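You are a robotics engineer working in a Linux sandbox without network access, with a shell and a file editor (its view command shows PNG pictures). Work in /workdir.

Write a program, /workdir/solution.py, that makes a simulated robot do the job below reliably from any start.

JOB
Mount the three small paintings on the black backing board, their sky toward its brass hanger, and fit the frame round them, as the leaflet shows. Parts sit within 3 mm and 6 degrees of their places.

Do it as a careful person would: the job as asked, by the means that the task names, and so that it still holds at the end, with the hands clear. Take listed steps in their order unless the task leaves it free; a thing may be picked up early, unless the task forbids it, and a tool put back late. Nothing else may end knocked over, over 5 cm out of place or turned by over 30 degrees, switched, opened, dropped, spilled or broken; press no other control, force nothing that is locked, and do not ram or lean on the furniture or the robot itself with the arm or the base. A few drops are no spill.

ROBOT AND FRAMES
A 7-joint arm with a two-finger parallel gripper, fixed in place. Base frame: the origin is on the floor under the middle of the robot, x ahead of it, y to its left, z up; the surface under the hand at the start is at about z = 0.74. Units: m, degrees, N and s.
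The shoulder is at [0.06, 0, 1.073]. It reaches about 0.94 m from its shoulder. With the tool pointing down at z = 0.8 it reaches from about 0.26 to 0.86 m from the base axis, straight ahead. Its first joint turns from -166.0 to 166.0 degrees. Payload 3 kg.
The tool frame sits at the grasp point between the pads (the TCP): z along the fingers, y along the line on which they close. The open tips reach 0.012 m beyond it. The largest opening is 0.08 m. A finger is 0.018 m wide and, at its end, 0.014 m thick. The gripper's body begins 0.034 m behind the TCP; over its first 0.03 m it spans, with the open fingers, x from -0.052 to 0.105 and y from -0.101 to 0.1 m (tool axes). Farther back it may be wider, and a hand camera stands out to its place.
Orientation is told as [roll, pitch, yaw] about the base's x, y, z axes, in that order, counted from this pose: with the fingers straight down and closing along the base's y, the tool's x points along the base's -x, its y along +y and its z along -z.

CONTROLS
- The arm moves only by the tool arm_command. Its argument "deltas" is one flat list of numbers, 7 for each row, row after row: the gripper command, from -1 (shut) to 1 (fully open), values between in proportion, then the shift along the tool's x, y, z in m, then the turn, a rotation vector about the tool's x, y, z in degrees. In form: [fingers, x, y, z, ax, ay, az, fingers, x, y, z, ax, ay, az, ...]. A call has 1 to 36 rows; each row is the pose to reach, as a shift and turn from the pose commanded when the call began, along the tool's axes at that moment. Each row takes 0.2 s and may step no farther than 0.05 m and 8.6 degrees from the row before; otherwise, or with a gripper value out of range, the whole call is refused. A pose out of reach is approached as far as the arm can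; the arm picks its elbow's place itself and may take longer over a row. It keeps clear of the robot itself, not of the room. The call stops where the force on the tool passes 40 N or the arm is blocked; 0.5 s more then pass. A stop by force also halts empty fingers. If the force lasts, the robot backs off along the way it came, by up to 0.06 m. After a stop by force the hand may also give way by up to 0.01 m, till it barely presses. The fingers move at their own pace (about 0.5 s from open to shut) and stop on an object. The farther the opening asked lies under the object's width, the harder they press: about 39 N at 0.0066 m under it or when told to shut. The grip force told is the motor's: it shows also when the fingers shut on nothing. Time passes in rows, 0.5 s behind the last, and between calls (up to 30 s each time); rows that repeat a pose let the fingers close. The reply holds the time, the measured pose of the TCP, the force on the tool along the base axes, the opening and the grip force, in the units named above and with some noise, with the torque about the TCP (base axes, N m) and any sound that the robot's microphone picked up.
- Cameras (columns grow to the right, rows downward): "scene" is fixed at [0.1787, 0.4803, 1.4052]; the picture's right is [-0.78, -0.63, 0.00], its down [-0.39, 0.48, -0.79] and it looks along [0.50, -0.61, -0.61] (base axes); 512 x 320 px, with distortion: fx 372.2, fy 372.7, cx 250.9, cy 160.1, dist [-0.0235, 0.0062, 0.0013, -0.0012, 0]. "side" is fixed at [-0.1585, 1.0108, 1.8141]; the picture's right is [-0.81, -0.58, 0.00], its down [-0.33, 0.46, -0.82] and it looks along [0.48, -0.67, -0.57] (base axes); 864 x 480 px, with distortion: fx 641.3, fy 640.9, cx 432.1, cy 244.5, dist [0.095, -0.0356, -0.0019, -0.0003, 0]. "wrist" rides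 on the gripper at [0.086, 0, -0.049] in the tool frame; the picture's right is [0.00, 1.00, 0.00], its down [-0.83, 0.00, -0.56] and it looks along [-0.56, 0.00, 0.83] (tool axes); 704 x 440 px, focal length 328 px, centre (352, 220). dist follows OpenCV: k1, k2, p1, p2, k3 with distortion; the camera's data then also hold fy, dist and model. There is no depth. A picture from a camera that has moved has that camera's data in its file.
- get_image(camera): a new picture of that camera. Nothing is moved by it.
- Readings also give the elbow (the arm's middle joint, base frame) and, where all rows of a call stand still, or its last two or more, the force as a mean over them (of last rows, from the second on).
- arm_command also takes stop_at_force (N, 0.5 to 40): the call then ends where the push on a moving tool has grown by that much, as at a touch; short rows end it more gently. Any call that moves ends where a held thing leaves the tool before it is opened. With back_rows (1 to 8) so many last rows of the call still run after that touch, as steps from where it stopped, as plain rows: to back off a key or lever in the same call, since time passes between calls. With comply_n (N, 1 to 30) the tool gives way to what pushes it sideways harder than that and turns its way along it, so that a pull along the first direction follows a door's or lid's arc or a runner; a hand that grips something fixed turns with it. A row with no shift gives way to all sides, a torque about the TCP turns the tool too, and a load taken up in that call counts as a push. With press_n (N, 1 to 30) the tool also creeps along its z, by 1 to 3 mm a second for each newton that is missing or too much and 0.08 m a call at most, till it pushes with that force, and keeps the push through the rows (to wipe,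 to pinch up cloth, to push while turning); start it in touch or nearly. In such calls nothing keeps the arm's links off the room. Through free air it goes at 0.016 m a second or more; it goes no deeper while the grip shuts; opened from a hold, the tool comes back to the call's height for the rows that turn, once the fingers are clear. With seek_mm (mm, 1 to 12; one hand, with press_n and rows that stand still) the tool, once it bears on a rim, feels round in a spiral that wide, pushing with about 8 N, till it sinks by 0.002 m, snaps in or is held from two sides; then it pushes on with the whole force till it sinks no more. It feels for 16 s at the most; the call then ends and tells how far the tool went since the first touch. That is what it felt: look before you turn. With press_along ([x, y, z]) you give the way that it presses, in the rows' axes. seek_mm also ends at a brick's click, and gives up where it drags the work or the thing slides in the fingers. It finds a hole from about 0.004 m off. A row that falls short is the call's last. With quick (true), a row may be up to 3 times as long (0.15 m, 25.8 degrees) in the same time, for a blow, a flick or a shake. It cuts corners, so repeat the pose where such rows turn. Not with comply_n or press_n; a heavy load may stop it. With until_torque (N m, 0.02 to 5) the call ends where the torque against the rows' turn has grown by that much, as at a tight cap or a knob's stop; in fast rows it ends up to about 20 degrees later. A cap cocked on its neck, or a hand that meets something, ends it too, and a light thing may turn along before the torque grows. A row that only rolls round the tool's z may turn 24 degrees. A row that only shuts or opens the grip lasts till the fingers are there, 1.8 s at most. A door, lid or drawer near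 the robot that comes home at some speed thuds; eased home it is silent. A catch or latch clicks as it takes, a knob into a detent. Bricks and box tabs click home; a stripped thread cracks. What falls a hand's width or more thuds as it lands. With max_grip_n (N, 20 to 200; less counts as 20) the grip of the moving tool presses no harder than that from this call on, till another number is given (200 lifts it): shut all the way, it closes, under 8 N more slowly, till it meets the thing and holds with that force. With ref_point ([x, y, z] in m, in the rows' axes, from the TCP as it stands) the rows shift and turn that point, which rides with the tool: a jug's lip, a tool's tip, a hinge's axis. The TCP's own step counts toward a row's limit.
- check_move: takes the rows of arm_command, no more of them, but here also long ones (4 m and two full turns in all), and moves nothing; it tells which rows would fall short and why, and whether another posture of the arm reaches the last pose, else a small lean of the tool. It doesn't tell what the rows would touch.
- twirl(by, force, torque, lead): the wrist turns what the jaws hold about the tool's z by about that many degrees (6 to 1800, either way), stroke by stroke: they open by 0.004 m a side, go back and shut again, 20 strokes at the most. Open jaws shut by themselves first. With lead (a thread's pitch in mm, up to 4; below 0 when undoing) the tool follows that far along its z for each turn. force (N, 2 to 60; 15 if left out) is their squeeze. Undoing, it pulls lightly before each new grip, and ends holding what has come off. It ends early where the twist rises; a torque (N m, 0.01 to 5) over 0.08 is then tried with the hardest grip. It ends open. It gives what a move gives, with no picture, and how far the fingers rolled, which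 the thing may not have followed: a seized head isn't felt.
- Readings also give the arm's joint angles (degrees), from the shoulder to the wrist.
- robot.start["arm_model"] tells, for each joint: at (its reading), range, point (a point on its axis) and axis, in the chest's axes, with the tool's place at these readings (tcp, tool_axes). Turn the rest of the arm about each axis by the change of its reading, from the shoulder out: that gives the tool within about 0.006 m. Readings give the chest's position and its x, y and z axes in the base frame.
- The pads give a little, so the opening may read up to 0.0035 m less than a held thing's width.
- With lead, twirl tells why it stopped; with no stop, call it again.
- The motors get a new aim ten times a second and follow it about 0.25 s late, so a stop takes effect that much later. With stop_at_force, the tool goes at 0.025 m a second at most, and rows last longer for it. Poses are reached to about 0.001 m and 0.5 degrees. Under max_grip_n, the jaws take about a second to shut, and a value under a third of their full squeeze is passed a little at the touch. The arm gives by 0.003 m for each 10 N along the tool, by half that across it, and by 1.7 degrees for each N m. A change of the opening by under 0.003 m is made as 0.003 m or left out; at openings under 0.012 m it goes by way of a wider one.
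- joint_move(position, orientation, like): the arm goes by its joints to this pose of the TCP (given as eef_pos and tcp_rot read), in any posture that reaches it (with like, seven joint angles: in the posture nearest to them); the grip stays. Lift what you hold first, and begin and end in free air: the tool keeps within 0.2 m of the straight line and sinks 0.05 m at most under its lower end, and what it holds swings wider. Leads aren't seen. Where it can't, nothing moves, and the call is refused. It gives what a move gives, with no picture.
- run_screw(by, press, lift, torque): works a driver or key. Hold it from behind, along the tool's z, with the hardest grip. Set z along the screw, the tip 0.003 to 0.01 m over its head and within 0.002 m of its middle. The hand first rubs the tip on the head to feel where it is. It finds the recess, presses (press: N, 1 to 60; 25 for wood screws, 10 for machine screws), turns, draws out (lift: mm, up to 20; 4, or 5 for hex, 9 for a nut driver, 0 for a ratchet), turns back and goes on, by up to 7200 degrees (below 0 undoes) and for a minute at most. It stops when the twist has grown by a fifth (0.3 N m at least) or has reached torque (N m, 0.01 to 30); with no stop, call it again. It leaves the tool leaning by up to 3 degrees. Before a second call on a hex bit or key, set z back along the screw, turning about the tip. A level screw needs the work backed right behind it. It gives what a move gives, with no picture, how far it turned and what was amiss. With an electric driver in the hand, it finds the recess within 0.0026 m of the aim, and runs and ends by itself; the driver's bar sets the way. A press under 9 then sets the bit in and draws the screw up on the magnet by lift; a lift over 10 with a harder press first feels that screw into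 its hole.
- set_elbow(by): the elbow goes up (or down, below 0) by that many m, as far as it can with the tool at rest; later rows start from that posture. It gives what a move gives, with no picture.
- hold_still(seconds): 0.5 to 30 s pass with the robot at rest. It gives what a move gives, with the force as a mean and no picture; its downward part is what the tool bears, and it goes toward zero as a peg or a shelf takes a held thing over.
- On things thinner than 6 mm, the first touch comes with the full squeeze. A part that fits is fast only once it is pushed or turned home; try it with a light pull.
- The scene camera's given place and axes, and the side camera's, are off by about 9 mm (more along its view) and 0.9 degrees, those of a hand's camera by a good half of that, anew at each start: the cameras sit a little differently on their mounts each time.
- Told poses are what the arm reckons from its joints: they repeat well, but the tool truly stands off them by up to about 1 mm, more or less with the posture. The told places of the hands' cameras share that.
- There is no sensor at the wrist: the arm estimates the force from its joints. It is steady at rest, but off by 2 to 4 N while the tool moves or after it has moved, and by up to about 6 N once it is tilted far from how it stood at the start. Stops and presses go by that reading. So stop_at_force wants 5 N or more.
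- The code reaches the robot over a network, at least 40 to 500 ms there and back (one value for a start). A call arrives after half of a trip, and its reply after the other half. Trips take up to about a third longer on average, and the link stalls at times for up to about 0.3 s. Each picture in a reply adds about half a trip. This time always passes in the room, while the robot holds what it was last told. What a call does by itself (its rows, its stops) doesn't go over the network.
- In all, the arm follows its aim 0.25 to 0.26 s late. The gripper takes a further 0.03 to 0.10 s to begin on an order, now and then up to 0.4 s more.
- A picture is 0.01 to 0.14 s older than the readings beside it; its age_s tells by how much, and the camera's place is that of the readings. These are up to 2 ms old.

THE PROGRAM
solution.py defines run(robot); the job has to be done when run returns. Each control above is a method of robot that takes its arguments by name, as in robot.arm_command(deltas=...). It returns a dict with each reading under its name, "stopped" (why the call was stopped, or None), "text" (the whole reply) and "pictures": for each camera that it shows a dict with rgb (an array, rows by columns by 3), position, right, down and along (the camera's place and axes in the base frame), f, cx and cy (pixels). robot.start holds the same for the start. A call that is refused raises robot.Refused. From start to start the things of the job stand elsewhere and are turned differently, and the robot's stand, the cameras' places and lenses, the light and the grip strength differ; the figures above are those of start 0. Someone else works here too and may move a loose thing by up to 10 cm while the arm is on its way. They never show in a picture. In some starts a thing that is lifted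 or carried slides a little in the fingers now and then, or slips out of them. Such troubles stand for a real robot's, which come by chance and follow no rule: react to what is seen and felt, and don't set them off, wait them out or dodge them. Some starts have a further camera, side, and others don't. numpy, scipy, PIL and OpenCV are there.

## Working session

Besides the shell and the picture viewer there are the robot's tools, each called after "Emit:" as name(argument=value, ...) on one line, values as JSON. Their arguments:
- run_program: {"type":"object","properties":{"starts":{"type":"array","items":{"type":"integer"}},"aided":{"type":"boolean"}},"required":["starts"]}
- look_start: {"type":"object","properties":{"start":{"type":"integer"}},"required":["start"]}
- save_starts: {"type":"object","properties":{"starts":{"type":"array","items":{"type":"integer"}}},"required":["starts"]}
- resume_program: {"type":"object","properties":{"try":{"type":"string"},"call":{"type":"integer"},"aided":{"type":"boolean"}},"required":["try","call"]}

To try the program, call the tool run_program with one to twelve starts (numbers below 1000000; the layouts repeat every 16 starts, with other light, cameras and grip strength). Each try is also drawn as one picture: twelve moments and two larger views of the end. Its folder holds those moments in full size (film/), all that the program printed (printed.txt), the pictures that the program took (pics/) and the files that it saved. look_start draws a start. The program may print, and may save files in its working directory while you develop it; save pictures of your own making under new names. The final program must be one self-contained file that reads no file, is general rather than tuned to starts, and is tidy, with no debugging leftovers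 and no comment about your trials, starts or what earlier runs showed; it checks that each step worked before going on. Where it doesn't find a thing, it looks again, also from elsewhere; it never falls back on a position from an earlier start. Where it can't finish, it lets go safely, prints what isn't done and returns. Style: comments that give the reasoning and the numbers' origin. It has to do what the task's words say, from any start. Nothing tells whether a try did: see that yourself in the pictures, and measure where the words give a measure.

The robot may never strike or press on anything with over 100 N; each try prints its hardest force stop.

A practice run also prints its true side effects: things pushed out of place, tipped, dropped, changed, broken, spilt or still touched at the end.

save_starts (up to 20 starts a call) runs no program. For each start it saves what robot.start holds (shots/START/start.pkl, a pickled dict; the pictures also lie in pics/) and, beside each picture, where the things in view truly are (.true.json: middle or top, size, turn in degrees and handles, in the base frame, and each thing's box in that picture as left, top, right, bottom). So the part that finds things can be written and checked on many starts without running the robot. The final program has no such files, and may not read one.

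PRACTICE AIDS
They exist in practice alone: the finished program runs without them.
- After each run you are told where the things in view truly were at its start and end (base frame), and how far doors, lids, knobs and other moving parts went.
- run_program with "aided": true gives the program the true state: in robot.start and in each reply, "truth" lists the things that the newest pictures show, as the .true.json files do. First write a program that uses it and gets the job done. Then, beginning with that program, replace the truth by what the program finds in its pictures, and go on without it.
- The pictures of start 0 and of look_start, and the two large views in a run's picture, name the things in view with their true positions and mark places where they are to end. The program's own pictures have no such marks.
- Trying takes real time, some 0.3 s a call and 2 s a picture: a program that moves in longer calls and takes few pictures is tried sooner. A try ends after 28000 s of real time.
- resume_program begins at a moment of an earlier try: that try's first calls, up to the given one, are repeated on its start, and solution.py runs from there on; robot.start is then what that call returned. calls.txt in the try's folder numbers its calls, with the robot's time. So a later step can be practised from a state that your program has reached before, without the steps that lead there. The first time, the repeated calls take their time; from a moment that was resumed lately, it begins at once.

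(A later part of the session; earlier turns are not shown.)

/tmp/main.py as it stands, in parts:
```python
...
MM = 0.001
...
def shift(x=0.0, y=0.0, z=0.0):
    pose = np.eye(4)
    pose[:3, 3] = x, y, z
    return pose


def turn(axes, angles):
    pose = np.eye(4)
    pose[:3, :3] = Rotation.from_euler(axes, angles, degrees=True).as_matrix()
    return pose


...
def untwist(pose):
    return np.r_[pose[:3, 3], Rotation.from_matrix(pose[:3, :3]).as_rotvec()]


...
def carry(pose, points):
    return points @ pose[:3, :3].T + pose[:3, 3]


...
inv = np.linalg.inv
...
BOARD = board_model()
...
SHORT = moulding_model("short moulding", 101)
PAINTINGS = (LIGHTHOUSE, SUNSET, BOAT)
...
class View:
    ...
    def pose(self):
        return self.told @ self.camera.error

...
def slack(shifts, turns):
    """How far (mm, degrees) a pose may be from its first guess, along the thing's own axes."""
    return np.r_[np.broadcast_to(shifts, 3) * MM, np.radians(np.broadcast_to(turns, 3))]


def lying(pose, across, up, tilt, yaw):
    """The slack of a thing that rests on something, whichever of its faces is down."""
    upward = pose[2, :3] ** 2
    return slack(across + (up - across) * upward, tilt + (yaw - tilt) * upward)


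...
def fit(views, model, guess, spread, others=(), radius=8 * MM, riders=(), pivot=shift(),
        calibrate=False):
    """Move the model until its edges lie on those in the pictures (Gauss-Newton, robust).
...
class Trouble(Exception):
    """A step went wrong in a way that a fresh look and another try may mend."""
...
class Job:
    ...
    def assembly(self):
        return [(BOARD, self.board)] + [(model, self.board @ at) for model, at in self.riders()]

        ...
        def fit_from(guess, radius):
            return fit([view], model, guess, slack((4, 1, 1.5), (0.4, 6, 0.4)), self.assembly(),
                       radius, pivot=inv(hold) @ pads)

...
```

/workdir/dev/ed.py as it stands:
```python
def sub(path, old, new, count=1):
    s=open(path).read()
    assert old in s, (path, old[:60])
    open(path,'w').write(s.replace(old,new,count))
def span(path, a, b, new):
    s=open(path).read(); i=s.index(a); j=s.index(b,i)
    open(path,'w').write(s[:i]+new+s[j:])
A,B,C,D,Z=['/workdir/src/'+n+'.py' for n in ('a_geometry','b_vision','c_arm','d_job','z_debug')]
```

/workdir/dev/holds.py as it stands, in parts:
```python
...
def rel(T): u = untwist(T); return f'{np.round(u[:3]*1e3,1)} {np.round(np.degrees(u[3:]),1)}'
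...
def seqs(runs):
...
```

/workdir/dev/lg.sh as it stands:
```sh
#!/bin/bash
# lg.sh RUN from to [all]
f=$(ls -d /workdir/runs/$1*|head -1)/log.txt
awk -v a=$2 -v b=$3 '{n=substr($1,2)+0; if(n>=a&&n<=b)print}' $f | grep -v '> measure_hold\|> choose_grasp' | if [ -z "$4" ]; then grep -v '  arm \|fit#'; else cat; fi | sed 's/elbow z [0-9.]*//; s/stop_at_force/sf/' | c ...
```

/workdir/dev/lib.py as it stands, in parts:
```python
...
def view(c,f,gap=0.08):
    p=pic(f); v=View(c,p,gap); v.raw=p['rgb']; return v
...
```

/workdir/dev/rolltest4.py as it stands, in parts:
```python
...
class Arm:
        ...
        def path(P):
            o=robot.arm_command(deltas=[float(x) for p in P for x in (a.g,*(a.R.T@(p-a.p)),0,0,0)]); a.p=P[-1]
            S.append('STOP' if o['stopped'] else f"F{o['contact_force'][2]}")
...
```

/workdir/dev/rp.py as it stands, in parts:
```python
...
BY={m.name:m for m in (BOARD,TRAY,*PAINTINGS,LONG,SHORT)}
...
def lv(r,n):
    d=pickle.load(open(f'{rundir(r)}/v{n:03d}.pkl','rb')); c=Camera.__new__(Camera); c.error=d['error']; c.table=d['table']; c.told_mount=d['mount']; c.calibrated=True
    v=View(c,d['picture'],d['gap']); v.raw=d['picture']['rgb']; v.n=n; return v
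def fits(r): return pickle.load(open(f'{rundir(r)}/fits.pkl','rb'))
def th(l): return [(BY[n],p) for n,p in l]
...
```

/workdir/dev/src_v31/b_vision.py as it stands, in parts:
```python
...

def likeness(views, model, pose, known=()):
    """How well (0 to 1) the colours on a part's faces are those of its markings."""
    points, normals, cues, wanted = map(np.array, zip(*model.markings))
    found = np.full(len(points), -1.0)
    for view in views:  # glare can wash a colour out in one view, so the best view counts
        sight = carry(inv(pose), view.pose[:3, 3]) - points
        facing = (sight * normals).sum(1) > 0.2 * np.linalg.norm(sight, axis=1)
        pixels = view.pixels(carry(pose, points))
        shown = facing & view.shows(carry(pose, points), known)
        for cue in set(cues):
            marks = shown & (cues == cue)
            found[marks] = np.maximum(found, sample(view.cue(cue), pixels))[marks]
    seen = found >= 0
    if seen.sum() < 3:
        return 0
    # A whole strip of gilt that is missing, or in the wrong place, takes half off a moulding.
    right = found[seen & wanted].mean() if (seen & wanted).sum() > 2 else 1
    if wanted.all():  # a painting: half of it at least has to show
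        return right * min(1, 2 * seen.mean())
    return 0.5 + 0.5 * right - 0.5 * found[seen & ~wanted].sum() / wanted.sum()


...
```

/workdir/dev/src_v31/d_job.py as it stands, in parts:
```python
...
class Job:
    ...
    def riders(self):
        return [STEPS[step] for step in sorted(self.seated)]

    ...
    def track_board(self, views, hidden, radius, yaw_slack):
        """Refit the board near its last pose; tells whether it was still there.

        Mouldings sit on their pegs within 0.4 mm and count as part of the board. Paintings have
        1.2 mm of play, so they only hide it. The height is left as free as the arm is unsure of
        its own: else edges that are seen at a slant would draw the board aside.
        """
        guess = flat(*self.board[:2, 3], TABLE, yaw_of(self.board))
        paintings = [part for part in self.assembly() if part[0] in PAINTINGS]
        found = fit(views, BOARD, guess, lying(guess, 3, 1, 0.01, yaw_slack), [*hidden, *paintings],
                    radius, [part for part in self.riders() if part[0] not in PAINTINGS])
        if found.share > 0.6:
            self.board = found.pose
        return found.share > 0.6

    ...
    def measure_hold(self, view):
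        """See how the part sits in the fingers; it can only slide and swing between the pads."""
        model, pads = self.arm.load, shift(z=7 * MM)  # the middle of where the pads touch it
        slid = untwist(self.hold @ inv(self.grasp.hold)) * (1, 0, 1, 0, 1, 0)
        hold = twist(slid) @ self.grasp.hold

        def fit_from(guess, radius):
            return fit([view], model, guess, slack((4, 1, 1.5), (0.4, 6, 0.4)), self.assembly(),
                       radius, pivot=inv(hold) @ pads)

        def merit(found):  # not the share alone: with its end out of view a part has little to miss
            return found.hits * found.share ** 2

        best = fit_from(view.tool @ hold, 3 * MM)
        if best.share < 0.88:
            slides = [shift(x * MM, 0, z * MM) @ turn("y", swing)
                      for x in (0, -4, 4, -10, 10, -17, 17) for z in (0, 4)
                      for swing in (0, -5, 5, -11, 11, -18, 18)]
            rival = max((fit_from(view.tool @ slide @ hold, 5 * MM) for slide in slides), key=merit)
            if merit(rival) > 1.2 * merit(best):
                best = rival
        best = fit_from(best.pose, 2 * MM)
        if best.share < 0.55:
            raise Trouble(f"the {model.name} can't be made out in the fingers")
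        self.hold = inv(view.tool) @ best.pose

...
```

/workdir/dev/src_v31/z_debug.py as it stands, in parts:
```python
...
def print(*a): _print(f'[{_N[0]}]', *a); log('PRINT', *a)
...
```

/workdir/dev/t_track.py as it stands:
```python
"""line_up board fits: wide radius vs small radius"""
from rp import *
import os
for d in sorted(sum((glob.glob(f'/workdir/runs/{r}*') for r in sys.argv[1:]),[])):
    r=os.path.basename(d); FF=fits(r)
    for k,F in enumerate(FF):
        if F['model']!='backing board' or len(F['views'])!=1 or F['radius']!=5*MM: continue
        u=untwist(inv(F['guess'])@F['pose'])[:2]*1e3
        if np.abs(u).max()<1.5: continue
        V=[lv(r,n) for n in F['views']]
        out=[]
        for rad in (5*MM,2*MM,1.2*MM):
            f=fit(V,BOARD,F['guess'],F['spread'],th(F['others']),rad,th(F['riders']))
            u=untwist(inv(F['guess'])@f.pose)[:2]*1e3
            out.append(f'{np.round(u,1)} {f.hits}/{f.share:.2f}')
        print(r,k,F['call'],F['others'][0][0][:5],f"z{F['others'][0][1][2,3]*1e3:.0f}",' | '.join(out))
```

```bash
cd /workdir && export PYTHONPATH=$PYTHONPATH:dev && python - <<'E'
from ed import *
sub(B,'''def likeness(views, model, pose, known=()):''','''def likeliest(expected, rivals, margin):
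    """The expected fit, unless a rival is better by a factor: it may be on a neighbour's edge."""
    def merit(found):  # not the share alone: with its end out of view a thing has little to miss
        return found.hits * found.share ** 2

    rival = max(rivals, key=merit)
    return rival if merit(rival) > margin * merit(expected) else expected


def likeness(views, model, pose, known=()):''')
span(D,'''        def fit_from(guess, radius):''','''        if best.share < 0.55:
            raise Trouble(f"the {model.name} can't''','''        def fit_from(guess, radius, swing=6):
            return fit([view], model, guess, slack((4, 1, 1.5), (0.4, swing, 0.4)), self.assembly(),
                       radius, pivot=inv(hold) @ pads)

        best = likeliest(fit_from(view.tool @ hold, 1.5 * MM, 0.2),
                         [fit_from(view.tool @ hold, radius * MM) for radius in (1.5, 3)], 1.1)
        if best.share < 0.88:
            slides = [shift(x * MM, 0, z * MM) @ turn("y", swing)
                      for x in (0, -4, 4, -10, 10, -17, 17) for z in (0, 4)
                      for swing in (0, -5, 5, -11, 11, -18, 18)]
            best = likeliest(best, [fit_from(view.tool @ slide @ hold, 5 * MM) for slide in slides],
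                             1.2)
        best = fit_from(best.pose, 1.5 * MM, 0.3)
''')
E
python dev/t_hold.py 030 031
```

```text
start63 300 short z790 jump old 2.0 new 0.7 | old [ 0.3  0.1 28.8] [ 0.1  1.5 -0.1] new [-0.1  0.1 28.2] [ 0.1  0.1 -0. ]
start64 183 short z763 jump old 2.8 new 0.4 | old [ 0.2  0.4 27.1] [-0.1  1.5  0.3] new [ 0.3  0.2 28.3] [-0.2 -0.1  0. ]
start64 185 short z761 jump old 1.0 new 0.2 | old [ 1.   0.3 27.7] [-0.2  1.5  0.2] new [ 0.4  0.3 28.2] [-0.4 -0.1  0. ]
start64 188 short z750 jump old 1.6 new 0.6 | old [ 2.5  0.3 27.6] [-0.2  1.7 -0. ] new [ 0.9  0.2 28.4] [-0.1 -0.  -0.1]
start64 214 short z764 jump old 2.8 new 0.2 | old [ 0.7  0.4 27.9] [0.  2.1 0.2] new [ 0.5  0.3 29.1] [-0.1  0.5 -0. ]
start65 198 short z750 jump old 3.0 new 0.1 | old [ 0.1 -0.7 27.4] [-0.   1.4 -0.1] new [ 0.2 -0.8 28.7] [-0.3 -0.4 -0.2]
start66 181 short z762 jump old 1.4 new 0.6 | old [ 0.3 -0.3 27.9] [ 0.2  1.3 -0.2] new [ 0.3 -0.3 28.5] [ 0.   0.3 -0.1]
start66 184 short z751 jump old 3.9 new 0.3 | old [ 1.9 -0.4 26.8] [ 0.1  4.2 -0.3] new [ 0.1 -0.3 28.7] [ 0.1  0.3 -0.1]
start67 170 long  z790 jump old 1.7 new 1.1 | old [-52.5  -0.8  28.8] [ 0.4 -0.   0.3] new [-54.1  -0.8  28.6] [0.5 0.2 0.3]
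start69 229 short z789 jump old 4.3 new 0.5 | old [-16.   -0.5  28.2] [  0.2 -31.2   0.3] new [-16.1  -0.5  26.3] [  0.2 -33.7   0.3]
start70 167 long  z752 jump old 5.1 new 0.7 | old [-52.8   0.3  28. ] [ 1.1  0.6 -0.1] new [-52.8   0.4  29. ] [-0.6 -0.6 -0. ]
start73 134 long  z785 jump old 8.3 new 5.8 | old [-52.7   0.6  29.7] [ 0.3 -1.  -0.2] new [-52.8   0.7  27.3] [ 1.2  1.7 -0.2]
start77 228 short z789 jump old 2.2 new 0.4 | old [ 0.3  0.2 28.6] [-0.3 -1.4  0.1] new [ 0.8  0.2 28.2] [-0.   0.4  0.1]
start77 232 short z789 jump old 2.9 new 0.1 | old [ 0.1  0.1 28.8] [-0.2 -1.6 -0. ] new [ 0.8  0.2 28.1] [-0.1  0.5  0.1]
start1010 104 saili z788 jump old 3.5 new 3.4 | old [-8.6  0.  16.5] [-0.1 -2.9 -0. ] new [-8.5 -0.  17.4] [ 0.  -1.6 -0.1]
start1010 162 long  z790 jump old 1.0 new 1.7 | old [-53.4   0.1  29.3] [-0.5 -1.9 -0.1] new [-53.4   0.2  29. ] [-1.  -1.4 -0.1]
start1010 197 short z765 jump old 4.7 new 0.2 | old [ 0.2  0.  26.4] [ 0.6  4.7 -0.2] new [ 0.4 -0.  28.1] [ 0.4  1.6 -0.3]
start1011 225 long  z787 jump old 7.1 new 2.5 | old [53.2 -0.2 29.5] [0.8 2.4 0.1] new [53.2 -0.2 27.9] [0.8 0.7 0.1]
start1011 227 long  z790 jump old 0.3 new 2.6 | old [53.2 -0.3 29.6] [1.2 2.5 0.1] new [53.1 -0.2 28.5] [0.5 1.3 0.1]
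start1011 229 long  z762 jump old 1.8 new 2.8 | old [53.2 -0.2 29.9] [0.2 2.9 0.1] new [53.1 -0.2 29.1] [0.  1.9 0.1]
start1011 232 long  z749 jump old 0.3 new 1.6 | old [53.2 -0.2 29.7] [0.1 2.9 0. ] new [53.1 -0.2 29.2] [-0.   2.3  0. ]
start1011 282 short z749 jump old 1.8 new 0.7 | old [-2.1 -0.2 28.3] [ 0.  -1.4  0. ] new [-0.5 -0.2 28.6] [ 0.4 -1.   0. ]
start1011 305 short z790 jump old 0.3 new 0.3 | old [-9.5  0.4 29.6] [ -0.8 -16.6   0.3] new [-10.2   0.1  30.3] [ -0.8 -15.7  -0.5]
start1014 179 short z761 jump old 2.0 new 0.7 | old [-0.2 -0.4 29.8] [ 0.1 -1.7 -0.4] new [-0.2 -0.2 28.7] [-0.5 -0.4 -0.2]
start1014 181 short z764 jump old 4.6 new 0.4 | old [ 0.3 -0.2 28. ] [-0.   1.4 -0. ] new [-0.3 -0.3 28.6] [-0.1 -0.2 -0.1]
start1014 183 short z761 jump old 4.4 new 0.7 | old [-0.2 -0.4 29.6] [ 0.3 -1.6 -0.4] new [-0.1 -0.3 28.8] [-0.2 -0.6 -0.2]
start1014 217 short z750 jump old 2.2 new 0.9 | old [ 2.1 -0.3 29.5] [-0.3 -8.   0.2] new [ 0.4 -0.3 29.4] [-0.2 -8.3  0.1]
start2003 237 long  z789 jump old 2.0 new 1.0 | old [-78.8   0.5  27.8] [ 0.2 -0.9 -0.1] new [-78.6   0.5  27.2] [ 0.  -0.4 -0. ]
start2003 239 long  z792 jump old 0.3 new 0.7 | old [-78.7   0.4  27.6] [ 0.4 -0.9 -0. ] new [-78.6   0.5  27.3] [ 0.2 -0.6  0. ]
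start2003 272 short z750 jump old 1.6 new 0.3 | old [-1.5 -0.6 28.6] [-0.2 -0.6  0.1] new [-0.1 -0.7 28.9] [ 0.2 -0.1  0.2]
start2003 303 short z791 jump old 1.9 new 0.4 | old [-20.3   0.5  30.6] [ -0.2 -16.7  -0.2] new [-21.3   0.6  31.5] [ -0.  -16.1  -0.4]
start2003 305 short z792 jump old 1.5 new 0.1 | old [-20.    0.5  30.2] [ -0.1 -15.8  -0.3] new [-21.5   0.6  31.5] [  0.  -16.1  -0.4]
start2003 307 short z763 jump old 1.7 new 0.9 | old [-19.8   0.5  30.4] [ -0.1 -16.9  -0. ] new [-20.7   0.5  31.3] [ -0.1 -16.2  -0.3]
start2008 190 short z788 jump old 3.2 new 0.7 | old [-0.4 -0.4 30.1] [ 0.1 -1.8 -0.1] new [ 0.2 -0.3 29. ] [-0.1 -0.2  0. ]
start2008 192 short z790 jump old 0.6 new 0.4 | old [-0.3 -0.4 30. ] [ 0.1 -1.3 -0.1] new [ 0.1 -0.3 29.3] [ 0.1 -0.3  0. ]
start2008 194 short z764 jump old 3.7 new 0.7 | old [ 0.6 -0.3 28.7] [0.2 1.4 0. ] new [ 0.4 -0.3 29.8] [ 0.1 -0.1  0. ]
start2008 196 short z762 jump old 0.1 new 0.5 | old [ 0.6 -0.3 28.7] [0.  1.3 0. ] new [ 0.2 -0.3 29.4] [ 0. -0. -0.]
start2008 199 short z750 jump old 1.5 new 0.3 | old [ 1.5 -0.3 29.4] [0.  1.9 0.2] new [ 0.5 -0.3 29.4] [-0.3  0.  -0. ]
start3010 37 light z750 jump old 2.0 new 0.7 | old [ 8.1  0.3 14.9] [ 0.2 -1.9  0.1] new [ 8.4  0.3 15.5] [ 0.3 -0.9  0.1]
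start3010 124 long  z788 jump old 4.0 new 1.7 | old [-53.6  -0.4  29.2] [ 0.1 -0.6  0.1] new [-53.5  -0.4  28.8] [-0.3 -0.2  0.1]
start3010 154 long  z787 jump old 3.6 new 2.0 | old [-53.2  -0.2  28.4] [-0.9 -0.9  0.2] new [-53.2  -0.2  28. ] [-1.4 -0.4  0.2]
start3010 218 short z764 jump old 3.0 new 0.0 | old [-0.4 -0.4 26.6] [0.2 2.  0. ] new [-0.7 -0.4 28.1] [-0.1  0.4 -0. ]
start3010 222 short z764 jump old 3.1 new 0.0 | old [-0.4 -0.4 26.6] [0.2 2.1 0. ] new [-0.7 -0.4 28.1] [-0.1  0.4 -0. ]
start3010 224 short z763 jump old 1.8 new 0.1 | old [-0.4 -0.4 25.8] [0.5 3.1 0.1] new [-0.7 -0.4 28.1] [-0.2  0.3 -0. ]
start3010 255 short z749 jump old 1.5 new 0.3 | old [ 0.5 -0.4 29.2] [-0.3  1.3  0.1] new [-0.3 -0.4 28.9] [-0.3  0.2  0.1]
start3022 244 short z791 jump old 1.9 new 0.1 | old [-10.   -0.7  28.7] [-0.2 -8.7  0.3] new [-10.5  -0.8  29.5] [ 0.2 -7.5  0.2]
{'n': 634, 'old': np.int64(68), 'new': np.int64(24)} 217
```

```bash
cd /workdir && export PYTHONPATH=$PYTHONPATH:dev && python - <<'E'
from ed import *
span(D,'''        best = likeliest(fit_from(view.tool @ hold, 1.5 * MM, 0.2),''','''        if best.share < 0.55:
            raise Trouble(f"the {model.name} can't''','''        still = fit_from(view.tool @ hold, 1.5 * MM, 0.2)
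        moved = fit_from(view.tool @ hold, 3 * MM)
        if max(still.share, moved.share) < 0.88:
            slides = [shift(x * MM, 0, z * MM) @ turn("y", swing) @ hold
                      for x in (0, -4, 4, -10, 10, -17, 17) for z in (0, 4)
                      for swing in (0, -5, 5, -11, 11, -18, 18)]
            moved = likeliest(moved, [fit_from(view.tool @ slide, 5 * MM) for slide in slides], 1.2)
        best = likeliest(still, [fit_from(moved.pose, 2 * MM)], 1.15)
''')
E
python dev/t_hold.py 030 031 | grep -v 'short.*new 0\.[0-9] |'
```

```text
start63 95 saili z762 jump old 0.8 new 0.2 | old [-7.8 -0.1 14.7] [ 0.2  2.1 -0.1] new [-8.2 -0.1 15.6] [ 0.1  0.6 -0.1]
start65 37 light z749 jump old 1.5 new 0.3 | old [16.9  0.5 15.6] [ 0.7 -1.8  0.2] new [16.   0.6 15.1] [ 0.2 -0.3  0.2]
start66 32 light z790 jump old 0.2 new 0.3 | old [ 7.9  0.3 14.9] [ 0.  -1.5  0. ] new [ 8.3  0.3 15.7] [-0.1 -0.3  0.1]
start66 39 light z750 jump old 0.7 new 0.4 | old [ 7.8  0.3 14.8] [-0.  -2.1 -0.1] new [ 8.2  0.3 15.7] [-0.  -0.8  0.1]
start67 170 long  z790 jump old 1.7 new 0.7 | old [-52.5  -0.8  28.8] [ 0.4 -0.   0.3] new [-54.1  -0.8  28.6] [0.4 0.3 0.3]
start69 172 long  z790 jump old 1.4 new 0.4 | old [-53.6   0.4  29.5] [-0.3 -0.5 -0.3] new [-52.8   0.3  28.8] [ 0.6  0.3 -0.3]
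start69 174 long  z790 jump old 0.4 new 0.1 | old [-53.6   0.4  29.6] [-0.2 -0.6 -0.3] new [-52.8   0.4  28.8] [ 0.5  0.3 -0.3]
start69 176 long  z763 jump old 0.6 new 0.7 | old [-53.6   0.4  29.5] [-0.3 -0.5 -0.3] new [-52.7   0.4  28.7] [ 0.8  0.4 -0.2]
start69 179 long  z749 jump old 0.2 new 0.3 | old [-53.6   0.4  29.3] [-0.2 -0.5 -0.2] new [-52.7   0.4  28.6] [ 0.6  0.4 -0.2]
start70 167 long  z752 jump old 5.1 new 0.6 | old [-52.8   0.3  28. ] [ 1.1  0.6 -0.1] new [-52.7   0.4  28.9] [-0.5 -0.5 -0. ]
start70 170 long  z787 jump old 7.3 new 0.8 | old [-52.8   0.4  29.3] [-0.5 -1.1 -0.1] new [-52.8   0.4  28.9] [-0.6 -0.7 -0.1]
start72 145 long  z790 jump old 1.1 new 0.5 | old [-53.   -0.4  28.6] [ 0.8 -0.6  0.3] new [-52.9  -0.4  28.3] [ 0.4 -0.2  0.2]
start73 134 long  z785 jump old 8.3 new 1.4 | old [-52.7   0.6  29.7] [ 0.3 -1.  -0.2] new [-51.4   0.6  28.5] [ 1.2  0.5 -0.2]
start76 268 long  z789 jump old 0.4 new 0.5 | old [-53.5   0.8  28.1] [ 0.1 -0.5 -0.2] new [-53.    0.8  27.7] [ 0.5  0.1 -0.2]
start76 270 long  z762 jump old 0.4 new 0.7 | old [-53.5   0.8  28.1] [ 0.1 -0.4 -0.1] new [-53.5   0.8  27.7] [-0.2 -0.  -0.1]
start76 273 long  z749 jump old 0.7 new 0.4 | old [-53.5   0.8  28.1] [ 0.1 -0.6 -0.1] new [-53.5   0.8  27.7] [-0.2 -0.1 -0.1]
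start76 301 short z749 jump old 1.3 new 2.1 | old [ 0.9  0.7 29. ] [-0.3  0.6  0.3] new [ 1.7  0.7 28.3] [-0.3 -0.   0.4]
start77 142 long  z789 jump old 1.6 new 0.8 | old [-53.1   0.1  29.8] [ 0.  -0.7 -0.1] new [-53.1   0.1  29.3] [-0.3 -0.2 -0. ]
start1010 104 saili z788 jump old 3.5 new 3.1 | old [-8.6  0.  16.5] [-0.1 -2.9 -0. ] new [-8.3 -0.1 18. ] [ 0.1 -0.6  0. ]
start1010 106 saili z790 jump old 0.0 new 0.3 | old [-8.6  0.  16.5] [-0.1 -2.9 -0.1] new [-8.5  0.  18. ] [ 0.  -0.9 -0. ]
start1010 108 saili z762 jump old 0.1 new 0.5 | old [-8.7  0.  16.5] [-0.1 -2.9 -0.1] new [-8.5  0.  17.6] [ 0.  -1.3 -0.1]
start1010 111 saili z749 jump old 0.3 new 0.4 | old [-8.6 -0.  16.4] [-0.1 -3.2  0. ] new [-8.5  0.  17.5] [ 0.  -1.7 -0.1]
start1010 162 long  z790 jump old 1.0 new 1.7 | old [-53.4   0.1  29.3] [-0.5 -1.9 -0.1] new [-53.4   0.2  28.5] [-1.2 -1.  -0.1]
start1010 164 long  z761 jump old 0.1 new 1.2 | old [-53.4   0.1  29.4] [-0.5 -1.9 -0.1] new [-53.4   0.2  28.8] [-0.9 -1.3 -0.1]
start1010 167 long  z749 jump old 0.4 new 0.7 | old [-53.4   0.1  29.2] [-0.4 -1.8 -0.1] new [-53.4   0.2  28.9] [-0.6 -1.4 -0.1]
start1010 191 short z790 jump old 2.8 new 1.1 | old [-0.7 -0.3 29.4] [ 0.3 -1.5 -0.5] new [-0.1 -0.1 28.6] [ 0.2  0.1 -0.3]
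start1010 195 short z763 jump old 3.4 new 1.1 | old [ 0.3 -0.  28.1] [ 0.1  1.7 -0.2] new [ 0.4 -0.1 29. ] [ 0.2  0.1 -0.3]
start1011 197 long  z789 jump old 3.1 new 0.6 | old [-52.9  -0.   29.3] [ 0.1 -0.4 -0.2] new [-52.9   0.   29. ] [ 0.  -0.  -0.2]
start1011 202 long  z749 jump old 1.5 new 0.4 | old [-53.8   0.   28.9] [ 0.2 -0.5 -0.2] new [-52.7   0.1  28.6] [ 0.1 -0.1 -0.2]
start1011 225 long  z787 jump old 7.1 new 1.9 | old [53.2 -0.2 29.5] [0.8 2.4 0.1] new [53.1 -0.1 27.5] [0.3 0.3 0.1]
start1011 227 long  z790 jump old 0.3 new 1.2 | old [53.2 -0.3 29.6] [1.2 2.5 0.1] new [53.1 -0.2 27.8] [0.1 0.5 0.1]
start1011 229 long  z762 jump old 1.8 new 1.0 | old [53.2 -0.2 29.9] [0.2 2.9 0.1] new [53.1 -0.1 28. ] [0.2 0.8 0.1]
start1011 232 long  z749 jump old 0.3 new 0.8 | old [53.2 -0.2 29.7] [0.1 2.9 0. ] new [53.1 -0.1 28. ] [0.1 1.  0. ]
start2003 174 long  z791 jump old 2.2 new 1.5 | old [82.8 -0.8 30.6] [ 0.4 -0.2  0.1] new [82.7 -0.7 30.3] [ 0.1 -0.6  0.1]
start2003 176 long  z792 jump old 0.9 new 0.2 | old [82.9 -0.8 30.7] [0.5 0.  0.1] new [82.7 -0.7 30.2] [ 0.2 -0.5  0.1]
start2003 180 long  z790 jump old 0.4 new 0.4 | old [82.9 -0.8 30.8] [0.7 0.  0.2] new [82.8 -0.7 30.4] [ 0.3 -0.5  0.2]
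start2003 209 long  z790 jump old 0.6 new 0.6 | old [-52.9   0.4  29.2] [ 1.1 -0.8  0. ] new [-52.9   0.4  28.6] [ 0.6 -0.2 -0. ]
start2003 237 long  z789 jump old 2.0 new 0.3 | old [-78.8   0.5  27.8] [ 0.2 -0.9 -0.1] new [-78.5   0.5  27. ] [-0.  -0.2 -0.1]
start2003 239 long  z792 jump old 0.3 new 0.4 | old [-78.7   0.4  27.6] [ 0.4 -0.9 -0. ] new [-78.5   0.5  27. ] [ 0.1 -0.3  0. ]
start2003 241 long  z764 jump old 0.2 new 0.5 | old [-78.7   0.5  27.6] [ 0.3 -0.9 -0. ] new [-78.5   0.5  27.1] [ 0.1 -0.4 -0. ]
start2003 244 long  z750 jump old 0.3 new 0.2 | old [-78.7   0.5  27.5] [ 0.2 -1.   0. ] new [-78.5   0.5  27. ] [ 0.  -0.4  0. ]
start2008 166 long  z749 jump old 4.7 new 3.6 | old [-53.5  -0.2  32.3] [-0.1 -0.7 -0.1] new [-53.5  -0.2  31.9] [-0.3 -0.2 -0.1]
start2015 249 short z750 jump old 2.5 new 1.4 | old [ 0.7  0.8 27.5] [ 0.1 -1.9  0.1] new [-0.5  0.7 29.4] [-0.2 -0.3 -0.1]
start3010 37 light z750 jump old 2.0 new 0.5 | old [ 8.1  0.3 14.9] [ 0.2 -1.9  0.1] new [ 8.4  0.3 15.6] [ 0.2 -0.5  0.1]
start3010 65 sunse z755 jump old 0.8 new 0.3 | old [16.1  0.4 15.6] [ 0.  -1.7  0.2] new [16.5  0.4 16.2] [ 0.1 -0.6  0. ]
start3010 124 long  z788 jump old 4.0 new 1.0 | old [-53.6  -0.4  29.2] [ 0.1 -0.6  0.1] new [-53.5  -0.4  28.7] [-0.3 -0.1  0.1]
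start3010 126 long  z790 jump old 0.2 new 0.5 | old [-53.6  -0.4  29.2] [ 0.1 -0.7  0.1] new [-53.5  -0.4  28.8] [-0.2 -0.2  0.1]
start3010 154 long  z787 jump old 3.6 new 1.1 | old [-53.2  -0.2  28.4] [-0.9 -0.9  0.2] new [-53.1  -0.2  28. ] [-1.1 -0.4  0.2]
start3010 228 short z785 jump old 8.9 new 2.2 | old [-1.1 -0.4 31.8] [-0.  -0.1 -0.1] new [-1.  -0.4 30.1] [-0.2  0.3 -0.2]
start3022 76 sunse z755 jump old 1.1 new 0.6 | old [ 7.5  0.9 14.4] [-0.2 -2.1 -0.2] new [ 7.8  0.8 15.3] [-0.2 -0.5 -0. ]
start3022 79 sunse z790 jump old 0.3 new 0.2 | old [ 7.4  0.8 14.3] [-0.2 -2.2 -0.2] new [ 7.9  0.8 15.3] [-0.2 -0.7 -0.1]
start3022 81 sunse z762 jump old 0.1 new 0.3 | old [ 7.4  0.8 14.3] [-0.2 -2.2 -0.2] new [ 7.8  0.8 15.2] [-0.2 -0.9 -0.1]
start3022 84 sunse z751 jump old 0.2 new 0.2 | old [ 7.4  0.8 14.2] [-0.2 -2.4 -0.2] new [ 7.8  0.8 15.1] [-0.3 -1.  -0.1]
{'n': 634, 'old': np.int64(68), 'new': np.int64(20)} 196
```

```bash
cd /workdir && export PYTHONPATH=$PYTHONPATH:dev && cat > /tmp/m.py <<'E'
from holds import *
import os
runs=[os.path.basename(d) for d in sorted(sum((glob.glob(f'/workdir/runs/{r}*') for r in sys.argv[1:]),[]))]
def dist(M,a,b): return np.linalg.norm(carry(a,M.corners)-carry(b,M.corners),axis=1).max()*1e3
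mer=lambda f:f.hits*f.share**2
rows=[]
for r,seq in seqs(runs):
    FF=fits(r)
    for i,(n,f,old) in enumerate(seq):
        v=lv(r,n); M=BY[f['model']]; oth=th(f['others'])
        last=[g for g in FF if g['call']==n and g['model']==f['model']][-1]
        if dist(M,f['guess'],last['pose'])<2: continue
        ff=lambda g,rad,sw: fit([v],M,g,slack((4,1,1.5),(.4,sw,.4)),oth,rad,pivot=f['pivot'])
        s=ff(f['guess'],1.5*MM,.2); m=ff(last['pose'],1*MM,6)
        if dist(M,s.pose,m.pose)>1.5 and mer(m)<2*mer(s): rows.append((M.name[:5],round(mer(m)/mer(s),2),r[4:],n,i,f'z{m.pose[2,3]*1e3:.0f}',f'{s.hits}/{s.share:.2f} {m.hits}/{m.share:.2f}',rel(inv(s.pose)@m.pose)))
for x in sorted(rows): print(*x)
E
python /tmp/m.py 030 031
```

```text
light 1.18 start3022 32 0 z786 46/0.98 52/1.00 [ 0.1 -0.1 -3.3] [ 0.1 -4.3  0.1]
light 1.39 start3015 32 1 z789 46/0.92 54/1.00 [-0.1 -0.1 -2.1] [-0.1 -2.5  0.1]
long  0.79 start1011 223 0 z789 71/0.95 64/0.89 [ 1.3 -0.1 -0.7] [-0.3 -0.4 -0. ]
long  0.87 start73 134 1 z786 77/0.79 72/0.77 [ 0.4  0.6 -3.4] [0.9 1.9 0.1]
long  0.94 start1011 225 1 z787 75/0.88 74/0.86 [ 1.  -0.1 -3.6] [-0.5 -2.  -0. ]
long  0.96 start1011 197 1 z789 67/0.97 68/0.94 [-0.3  0.  -1.2] [-0.1  0.6  0. ]
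long  0.96 start3010 124 1 z788 94/0.98 92/0.97 [-0.3 -0.3 -1.2] [-0.5  0.7 -0. ]
long  0.97 start1010 160 0 z787 84/0.95 82/0.95 [-0.8 -0.3 -2.8] [-1.1  1.6  0.1]
long  0.97 start2015 115 0 z791 91/0.91 89/0.91 [-0.1 -0.2  2. ] [-0.4 -1.1 -0. ]
long  0.98 start2003 235 0 z791 56/1.00 55/1.00 [-0.2 -0.2 -0.8] [-0.3  0.4 -0.1]
long  0.98 start65 160 0 z792 89/0.99 87/0.99 [-0.3 -0.5  1.9] [-0.8 -1.  -0.1]
long  0.99 start2015 147 1 z789 96/0.99 95/0.99 [-0.2 -0.2 -1. ] [-0.4  0.6 -0. ]
long  0.99 start76 240 1 z790 85/0.90 86/0.90 [-0.2 -0.1 -0.9] [-0.3  0.5  0. ]
long  1.0 start3015 143 1 z788 87/0.91 87/0.91 [-0.4 -0.3 -1.5] [-0.7  0.8 -0. ]
long  1.0 start70 170 4 z787 83/0.85 84/0.84 [-0.5 -0.4 -2.2] [-0.7  1.2 -0.1]
long  1.01 start1014 121 1 z788 69/1.00 70/1.00 [-0.3 -0.  -1.1] [-0.3  0.6  0.1]
long  1.01 start2003 207 0 z790 88/0.97 89/0.97 [-0.3 -0.4 -1.2] [-0.7  0.6 -0.1]
long  1.01 start73 164 1 z789 94/1.00 95/1.00 [-0.1 -0.  -1.2] [-0.2  0.7  0. ]
long  1.02 start65 162 1 z787 89/1.00 91/1.00 [-0.5 -0.3 -2. ] [-0.8  1.1  0. ]
long  1.06 start3015 141 0 z791 88/0.92 89/0.94 [-0.3 -0.4  1.3] [-0.7 -0.7 -0. ]
long  1.06 start73 132 0 z791 87/0.91 88/0.93 [0.2 0.1 1.1] [ 0.3 -0.6 -0. ]
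long  1.09 start2015 117 1 z787 89/0.93 94/0.94 [-0.5 -0.4 -2. ] [-0.9  1.1 -0. ]
long  1.1 start70 167 3 z751 84/0.86 86/0.89 [ 0.5 -0.8  1.5] [-2.  -0.8  0. ]
long  1.15 start73 136 2 z791 72/0.77 77/0.80 [0.3 0.4 1.3] [ 0.8 -0.7  0. ]
long  1.32 start1004 174 1 z785 83/0.90 97/0.96 [-2.6  0.  -7.7] [-0.2  4.2  0.1]
long  1.89 start67 172 2 z763 72/0.79 91/0.97 [ 1.7 -0.3  0.3] [-0.5 -0.1 -0. ]
saili 1.0 start1010 104 1 z788 60/1.00 60/1.00 [-0.4  0.   1.2] [0.2 2.  0. ]
saili 1.0 start63 88 0 z790 45/1.00 45/1.00 [-0.1 -0.   1.3] [-0.  -1.7 -0. ]
saili 1.0 start64 94 0 z791 47/1.00 47/1.00 [-0.1 -0.1  0.8] [-0.2 -1.  -0. ]
saili 1.52 start3015 113 1 z788 44/0.90 54/1.00 [ 0.4  0.  -3.4] [0.  3.9 0.1]
short 0.91 start66 184 4 z752 43/1.00 43/0.96 [0.1 0.1 1.7] [ 0.  -3.7  0.3]
short 0.93 start1014 179 2 z761 61/0.97 59/0.95 [-0.4  0.  -1.1] [-0.4  1.2  0.2]
short 0.94 start2008 190 1 z789 52/0.96 51/0.94 [-0.4 -0.  -1.4] [-0.3  2.1  0.1]
short 0.95 start64 183 2 z763 48/0.94 49/0.91 [ 0.9 -0.2  1.2] [ 0.1 -1.7 -0.3]
short 0.96 start77 228 1 z789 53/1.00 53/0.98 [-0.3  0.2 -0.7] [0.3 2.  0.1]
short 0.97 start3010 222 5 z764 56/0.98 58/0.95 [ 0.5 -0.1  1.5] [-0.2 -1.7 -0.1]
short 0.97 start69 229 1 z789 58/1.00 58/0.98 [ 1.5  0.1 -1.7] [-0.  -3.3 -0.1]
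short 0.98 start1014 217 3 z750 48/0.96 47/0.96 [-2.   0.2  0.2] [ 0.5 -0.1 -0.2]
short 0.98 start77 230 2 z791 54/1.00 53/1.00 [ 0.4 -0.1  0.6] [-0.  -2.1 -0.1]
short 1.0 start3022 244 1 z791 50/0.98 50/0.98 [-1.2  0.1  0.6] [ 0.3  1.2 -0.2]
short 1.0 start64 214 2 z764 51/0.98 53/0.96 [ 0.6 -0.2  1.2] [-0.1 -1.6 -0.2]
short 1.0 start66 174 0 z791 56/0.98 56/0.98 [0.2 0.2 0.7] [ 0.3 -1.1  0.2]
short 1.01 start73 224 2 z762 46/0.90 45/0.92 [ 0.6 -0.1  1.2] [ 0.2 -2.1 -0.1]
short 1.02 start1014 181 3 z764 56/0.90 57/0.90 [ 0.7 -0.   1.6] [ 0.4 -2.9 -0.3]
short 1.02 start3010 218 3 z764 54/0.98 57/0.97 [ 0.5 -0.1  1.5] [-0.2 -1.7 -0.1]
short 1.02 start3020 201 3 z751 41/0.95 40/0.98 [ 0.9 -0.1  0.2] [-0.1 -1.1  0.1]
short 1.02 start65 198 3 z750 43/0.96 40/1.00 [ 1.  -0.1  1.2] [-0.1 -1.8 -0. ]
short 1.02 start77 232 3 z789 53/1.00 54/1.00 [-0.3  0.1 -0.5] [0.2 1.9 0.1]
short 1.04 start2003 300 3 z758 26/0.81 28/0.80 [ 2.7 -0.2 -0.7] [-0.  -0.4  0.3]
short 1.05 start1010 197 4 z765 41/0.87 44/0.86 [ 1.4 -0.3  1.6] [-0.5 -2.7 -0.1]
short 1.06 start64 216 3 z761 48/0.96 49/0.98 [-0.5  0.1 -1.1] [0.  1.4 0.2]
short 1.1 start77 234 4 z792 52/0.96 53/1.00 [ 0.3 -0.1  0.9] [ 0.  -2.2 -0.1]
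short 1.13 start3010 220 4 z760 49/0.94 53/0.96 [-0.6  0.1 -1.4] [0.1 1.6 0.1]
short 1.14 start1010 191 1 z790 45/0.87 47/0.90 [-0.4  0.2 -1.1] [-0.1  2.5  0.3]
short 1.14 start1014 185 5 z763 51/0.94 54/0.98 [0.6 0.1 1. ] [ 0.5 -1.2 -0.2]
short 1.15 start1010 195 3 z763 41/0.89 43/0.93 [ 1.1 -0.2  1.4] [ 0.  -2.7 -0.3]
short 1.15 start1014 183 4 z761 50/0.85 53/0.88 [-1.4  0.2 -2.5] [-0.3  3.   0.5]
short 1.19 start2008 194 3 z764 44/0.90 46/0.96 [ 0.9 -0.2  1.9] [-0.2 -2.8 -0.1]
short 1.27 start2015 249 4 z750 40/0.89 40/1.00 [-1.9 -0.2  2. ] [-0.3  1.5 -0.2]
short 1.28 start66 187 5 z788 49/0.80 52/0.88 [-0.8 -0.4 -2.1] [-0.5  3.9 -0.4]
short 1.35 start1010 201 5 z788 42/0.82 47/0.90 [-0.8  0.2 -2.3] [-0.2  4.6  0.4]
short 1.64 start2008 224 0 z788 50/0.83 57/1.00 [-3.2 -0.  -0.3] [-0.1 -0.9  0. ]
short 1.67 start3010 228 7 z785 52/0.84 65/0.97 [-1.   0.3 -4.2] [0.3 2.8 0.2]
short 1.73 start69 225 0 z789 50/0.82 58/1.00 [-3.5 -0.  -0.4] [-0.1 -0.8  0. ]
short 1.95 start72 204 0 z791 48/0.77 56/1.00 [-4.9  0.  -0.6] [-0.1 -1.6 -0.1]
```

```bash
cd /workdir && export PYTHONPATH=$PYTHONPATH:dev && python - <<'E'
from ed import *
span(D,'''        still = fit_from(view.tool @ hold, 1.5 * MM, 0.2)''','''        if best.share < 0.55:
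            raise Trouble(f"the {model.name} can't''','''        best = fit_from(view.tool @ hold, 3 * MM)
        if best.share < 0.88:
            slides = [shift(x * MM, 0, z * MM) @ turn("y", swing) @ hold
                      for x in (0, -4, 4, -10, 10, -17, 17) for z in (0, 4)
                      for swing in (0, -5, 5, -11, 11, -18, 18)]
            best = likeliest(best, [fit_from(view.tool @ slide, 5 * MM) for slide in slides], 1.2)
        best = fit_from(best.pose, 2 * MM)
        if model is SHORT:  # it shows few edges beside the fingers, and the mitres lie close by
            best = likeliest(fit_from(view.tool @ hold, 1.5 * MM, 0.2), [best], 1.3)
''')
span(D,'''        found = fit(views, BOARD, guess, lying(guess, 3, 1, 0.01, yaw_slack), [*hidden, *paintings],''','''        if found.share > 0.6:
            self.board = found.pose''','''        mouldings = [part for part in self.riders() if part[0] not in PAINTINGS]
        near, far = (fit(views, BOARD, guess, lying(guess, 3, 1, 0.01, yaw_slack),
                         [*hidden, *paintings], reach, mouldings) for reach in (2 * MM, radius))
        found = likeliest(near, [far], 1.3)
''')
E
sed -n '/def track_board/,/return found.share/p' src/d_job.py
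cat > /tmp/m.py <<'E'
from rp import *
import os
mer=lambda f:f.hits*f.share**2
n=0
for d in sorted(sum((glob.glob(f'/workdir/runs/{r}*') for r in sys.argv[1:]),[])):
    r=os.path.basename(d); FF=fits(r)
    for k,F in enumerate(FF):
        if F['model']!='backing board' or F['radius'] not in (5*MM,10*MM): continue
        V=[lv(r,m) for m in F['views']]; n+=1
        a,b=[fit(V,BOARD,F['guess'],F['spread'],th(F['others']),rad,th(F['riders'])) for rad in (2*MM,F['radius'])]
        u=untwist(inv(a.pose)@b.pose)
        if np.abs(u[:2]).max()>.5*MM or abs(u[5])>np.radians(.2):
            print(r[4:],k,F['call'],len(V),np.round(u[:3]*1e3,1),round(np.degrees(u[5]),2),f'{a.hits}/{a.share:.2f} {b.hits}/{b.share:.2f} ratio {mer(b)/max(mer(a),.1):.2f}')
print(n)
E
python /tmp/m.py 030 031
```

```text
    def track_board(self, views, hidden, radius, yaw_slack):
        """Refit the board near its last pose; tells whether it was still there.

        Mouldings sit on their pegs within 0.4 mm and count as part of the board. Paintings have
        1.2 mm of play, so they only hide it. The height is left as free as the arm is unsure of
        its own: else edges that are seen at a slant would draw the board aside.
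        """
        guess = flat(*self.board[:2, 3], TABLE, yaw_of(self.board))
        paintings = [part for part in self.assembly() if part[0] in PAINTINGS]
        mouldings = [part for part in self.riders() if part[0] not in PAINTINGS]
        near, far = (fit(views, BOARD, guess, lying(guess, 3, 1, 0.01, yaw_slack),
                         [*hidden, *paintings], reach, mouldings) for reach in (2 * MM, radius))
        found = likeliest(near, [far], 1.3)
        if found.share > 0.6:
            self.board = found.pose
        return found.share > 0.6
start63 359 93 1 [-3.1  0.  -0. ] -0.0 57/0.89 60/0.90 ratio 1.06
start63 373 129 2 [ 2.6  0.  -0.2] -0.02 149/0.64 218/0.94 ratio 3.16
start2003 226 100 1 [-4.2 -0.  -0. ] 0.0 56/0.89 62/0.93 ratio 1.20
start2003 332 108 1 [4.7 0.  0. ] 0.0 75/0.79 89/0.98 ratio 1.82
start2003 338 112 1 [-4.7 -0.   0. ] 0.0 56/0.89 63/0.94 ratio 1.26
start2003 341 114 1 [-2.2  0.   0. ] 0.01 56/0.89 58/0.88 ratio 1.01
start2003 358 142 1 [ 4.4  0.  -0. ] 0.01 51/0.37 135/0.96 ratio 17.77
start2003 486 174 1 [-3.5  1.9  2.4] -0.02 79/0.95 60/0.64 ratio 0.34
start2003 489 176 1 [-1.3  0.   0. ] 0.0 52/0.63 49/0.58 ratio 0.82
623
```

```bash
cd /workdir && export PYTHONPATH=$PYTHONPATH:dev && python - <<'E'
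from ed import *
sub(D,'found = likeliest(near, [far], 1.3)','found = likeliest(near, [far], 1.4)')
E
grep -h Setback runs/03[01]*/printed.txt | sed 's/^\[[0-9]*\] //' | sort | uniq -c | sort -rn; for d in runs/03[01]*; do echo -n "$(basename $d):$(grep -c Setback $d/printed.txt) "; done; echo; W=130 dev/lg.sh 030_start76 10 175 | grep -v 'measure_hold\|choose_grasp\|> examine\|> take\|lay_down' | head -70
```

```text
      5 Setback: the lighthouse painting slipped out of the fingers.
      3 Setback: the sailing boat painting slipped out of the fingers.
      2 Setback: the sunset painting has been moved.
      2 Setback: the short moulding slipped out of the fingers.
      2 Setback: the lighthouse painting has been moved.
      1 Setback: the sunset painting slipped out of the fingers.
      1 Setback: the sailing boat painting has been moved.
      1 Setback: the long moulding slipped out of the fingers.
      1 Setback: the long moulding has been moved.
      1 Setback: the lighthouse painting can't be made out in the fingers.
      1 Setback: the grip on the long moulding reads 0 mm.
      1 Setback: the fingers met something beside the lighthouse painting.
      1 Setback: the board is not where it was.
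030_start63:1 030_start64:0 030_start65:1 030_start66:0 030_start67:2 030_start69:2 030_start70:1 030_start71:0 030_start72:0 030_start73:1 030_start76:5 030_start77:0 031_start1004:1 031_start1010:0 031_start1011:3 031_start1014:0 031_start2003:1 031_start2005:0 031_start2008:1 031_start2015:0 031_start3010:0 031_start3015:1 031_start3020:1 031_start3022:1 
[12 t35] < calibrate cam [ -0.2   1.9 -11.8] [-0.   0.   0.4] board (648.2,-81.0,740.0) y-90.2 t0.0 leaflet ['(846.4,-47.2,740.0) 
[12 t35] > do_step 0
[12 t35] > survey lighthouse painting
[16 t45] < survey lighth(596.3,-350.2,754.3) y-173.5 t5.3; sunset(767.6,236.8,746.5) y-98.2 t1.5; sailin(651.3,274.6,748.9) y118.4
[21 t63] < examine (598.2,-351.3,746.0) y-172.9 t0.1 roll 0
[27 t72] PRINT Setback: the fingers met something beside the lighthouse painting.
[30 t76] > inspect 0
[34 t82] < inspect [] board (648.2,-81.0,740.1) y-90.2 t0.0
[34 t82] > do_step 0
[34 t82] > survey lighthouse painting
[38 t92] < survey lighth(596.3,-350.8,750.9) y-173.6 t2.5; sunset(768.5,237.4,745.3) y-98.8 t0.8; sailin(653.3,276.9,744.4) y118.4
[43 t108] < examine (598.4,-351.4,746.0) y-173.4 t0.2 roll 0
[51 t125] PRINT Setback: the lighthouse painting slipped out of the fingers.
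[54 t130] > inspect 0
[58 t138] < inspect [] board (648.2,-80.9,740.3) y-90.2 t0.0
[58 t138] > do_step 0
[58 t138] > survey lighthouse painting
[62 t148] < survey lighth(598.0,-350.3,748.2) y-172.7 t1.8; sunset(766.6,237.0,748.8) y-97.4 t3.4; sailin(651.7,275.2,747.7) y118.
[67 t164] < examine (597.9,-350.6,745.9) y-172.9 t0.1 roll 0
[76 t181] > mount 0
[77 t187] PRINT Setback: the lighthouse painting slipped out of the fingers.
[80 t191] > inspect 0
[85 t204] < inspect [] board (648.1,-81.1,740.2) y-90.2 t0.0
[85 t204] > do_step 0
[85 t204] > survey lighthouse painting
[89 t214] < survey lighth(638.0,-30.3,756.2) y-71.5 t12.4; sunset(767.8,237.1,746.3) y-99.0 t0.3; sailin(651.6,275.4,748.1) y118.6
[94 t229] < examine (637.8,-30.1,756.0) y-71.9 t11.8 roll 11
[103 t244] PRINT Setback: the lighthouse painting can't be made out in the fingers.
[104 t248] > set_aside
[107 t259] > inspect 0
[111 t267] < inspect [] board (648.4,-81.0,740.4) y-90.3 t0.0
[111 t267] > do_step 0
[111 t267] > survey lighthouse painting
[115 t276] < survey lighth(547.1,-1.2,741.6) y-104.5 t0.5; sunset(768.5,237.3,745.1) y-98.7 t0.9; sailin(653.0,277.0,744.0) y118.8
[120 t295] < examine (547.3,-0.7,739.2) y-104.6 t0.7 roll 0
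[128 t309] PRINT Setback: the lighthouse painting slipped out of the fingers.
[131 t314] > inspect 0
[135 t321] < inspect [] board (648.5,-80.9,740.4) y-90.3 t0.0
[135 t321] > do_step 0
[135 t321] > survey lighthouse painting
[139 t331] < survey lighth(550.7,-15.4,739.8) y-111.8 t1.1; sunset(766.1,236.7,749.4) y-97.4 t3.1; sailin(651.6,274.9,748.3) y118.
[144 t346] < examine (550.7,-15.0,740.3) y-111.9 t0.2 roll -0
[153 t360] > mount 0
[163 t374] > inspect 0
[167 t383] < inspect [0] board (648.7,-81.0,740.5) y-90.3 t0.0
[167 t383] > do_step 1
[172 t390] < examine (767.4,237.3,746.3) y-98.7 t0.1 roll 0
```

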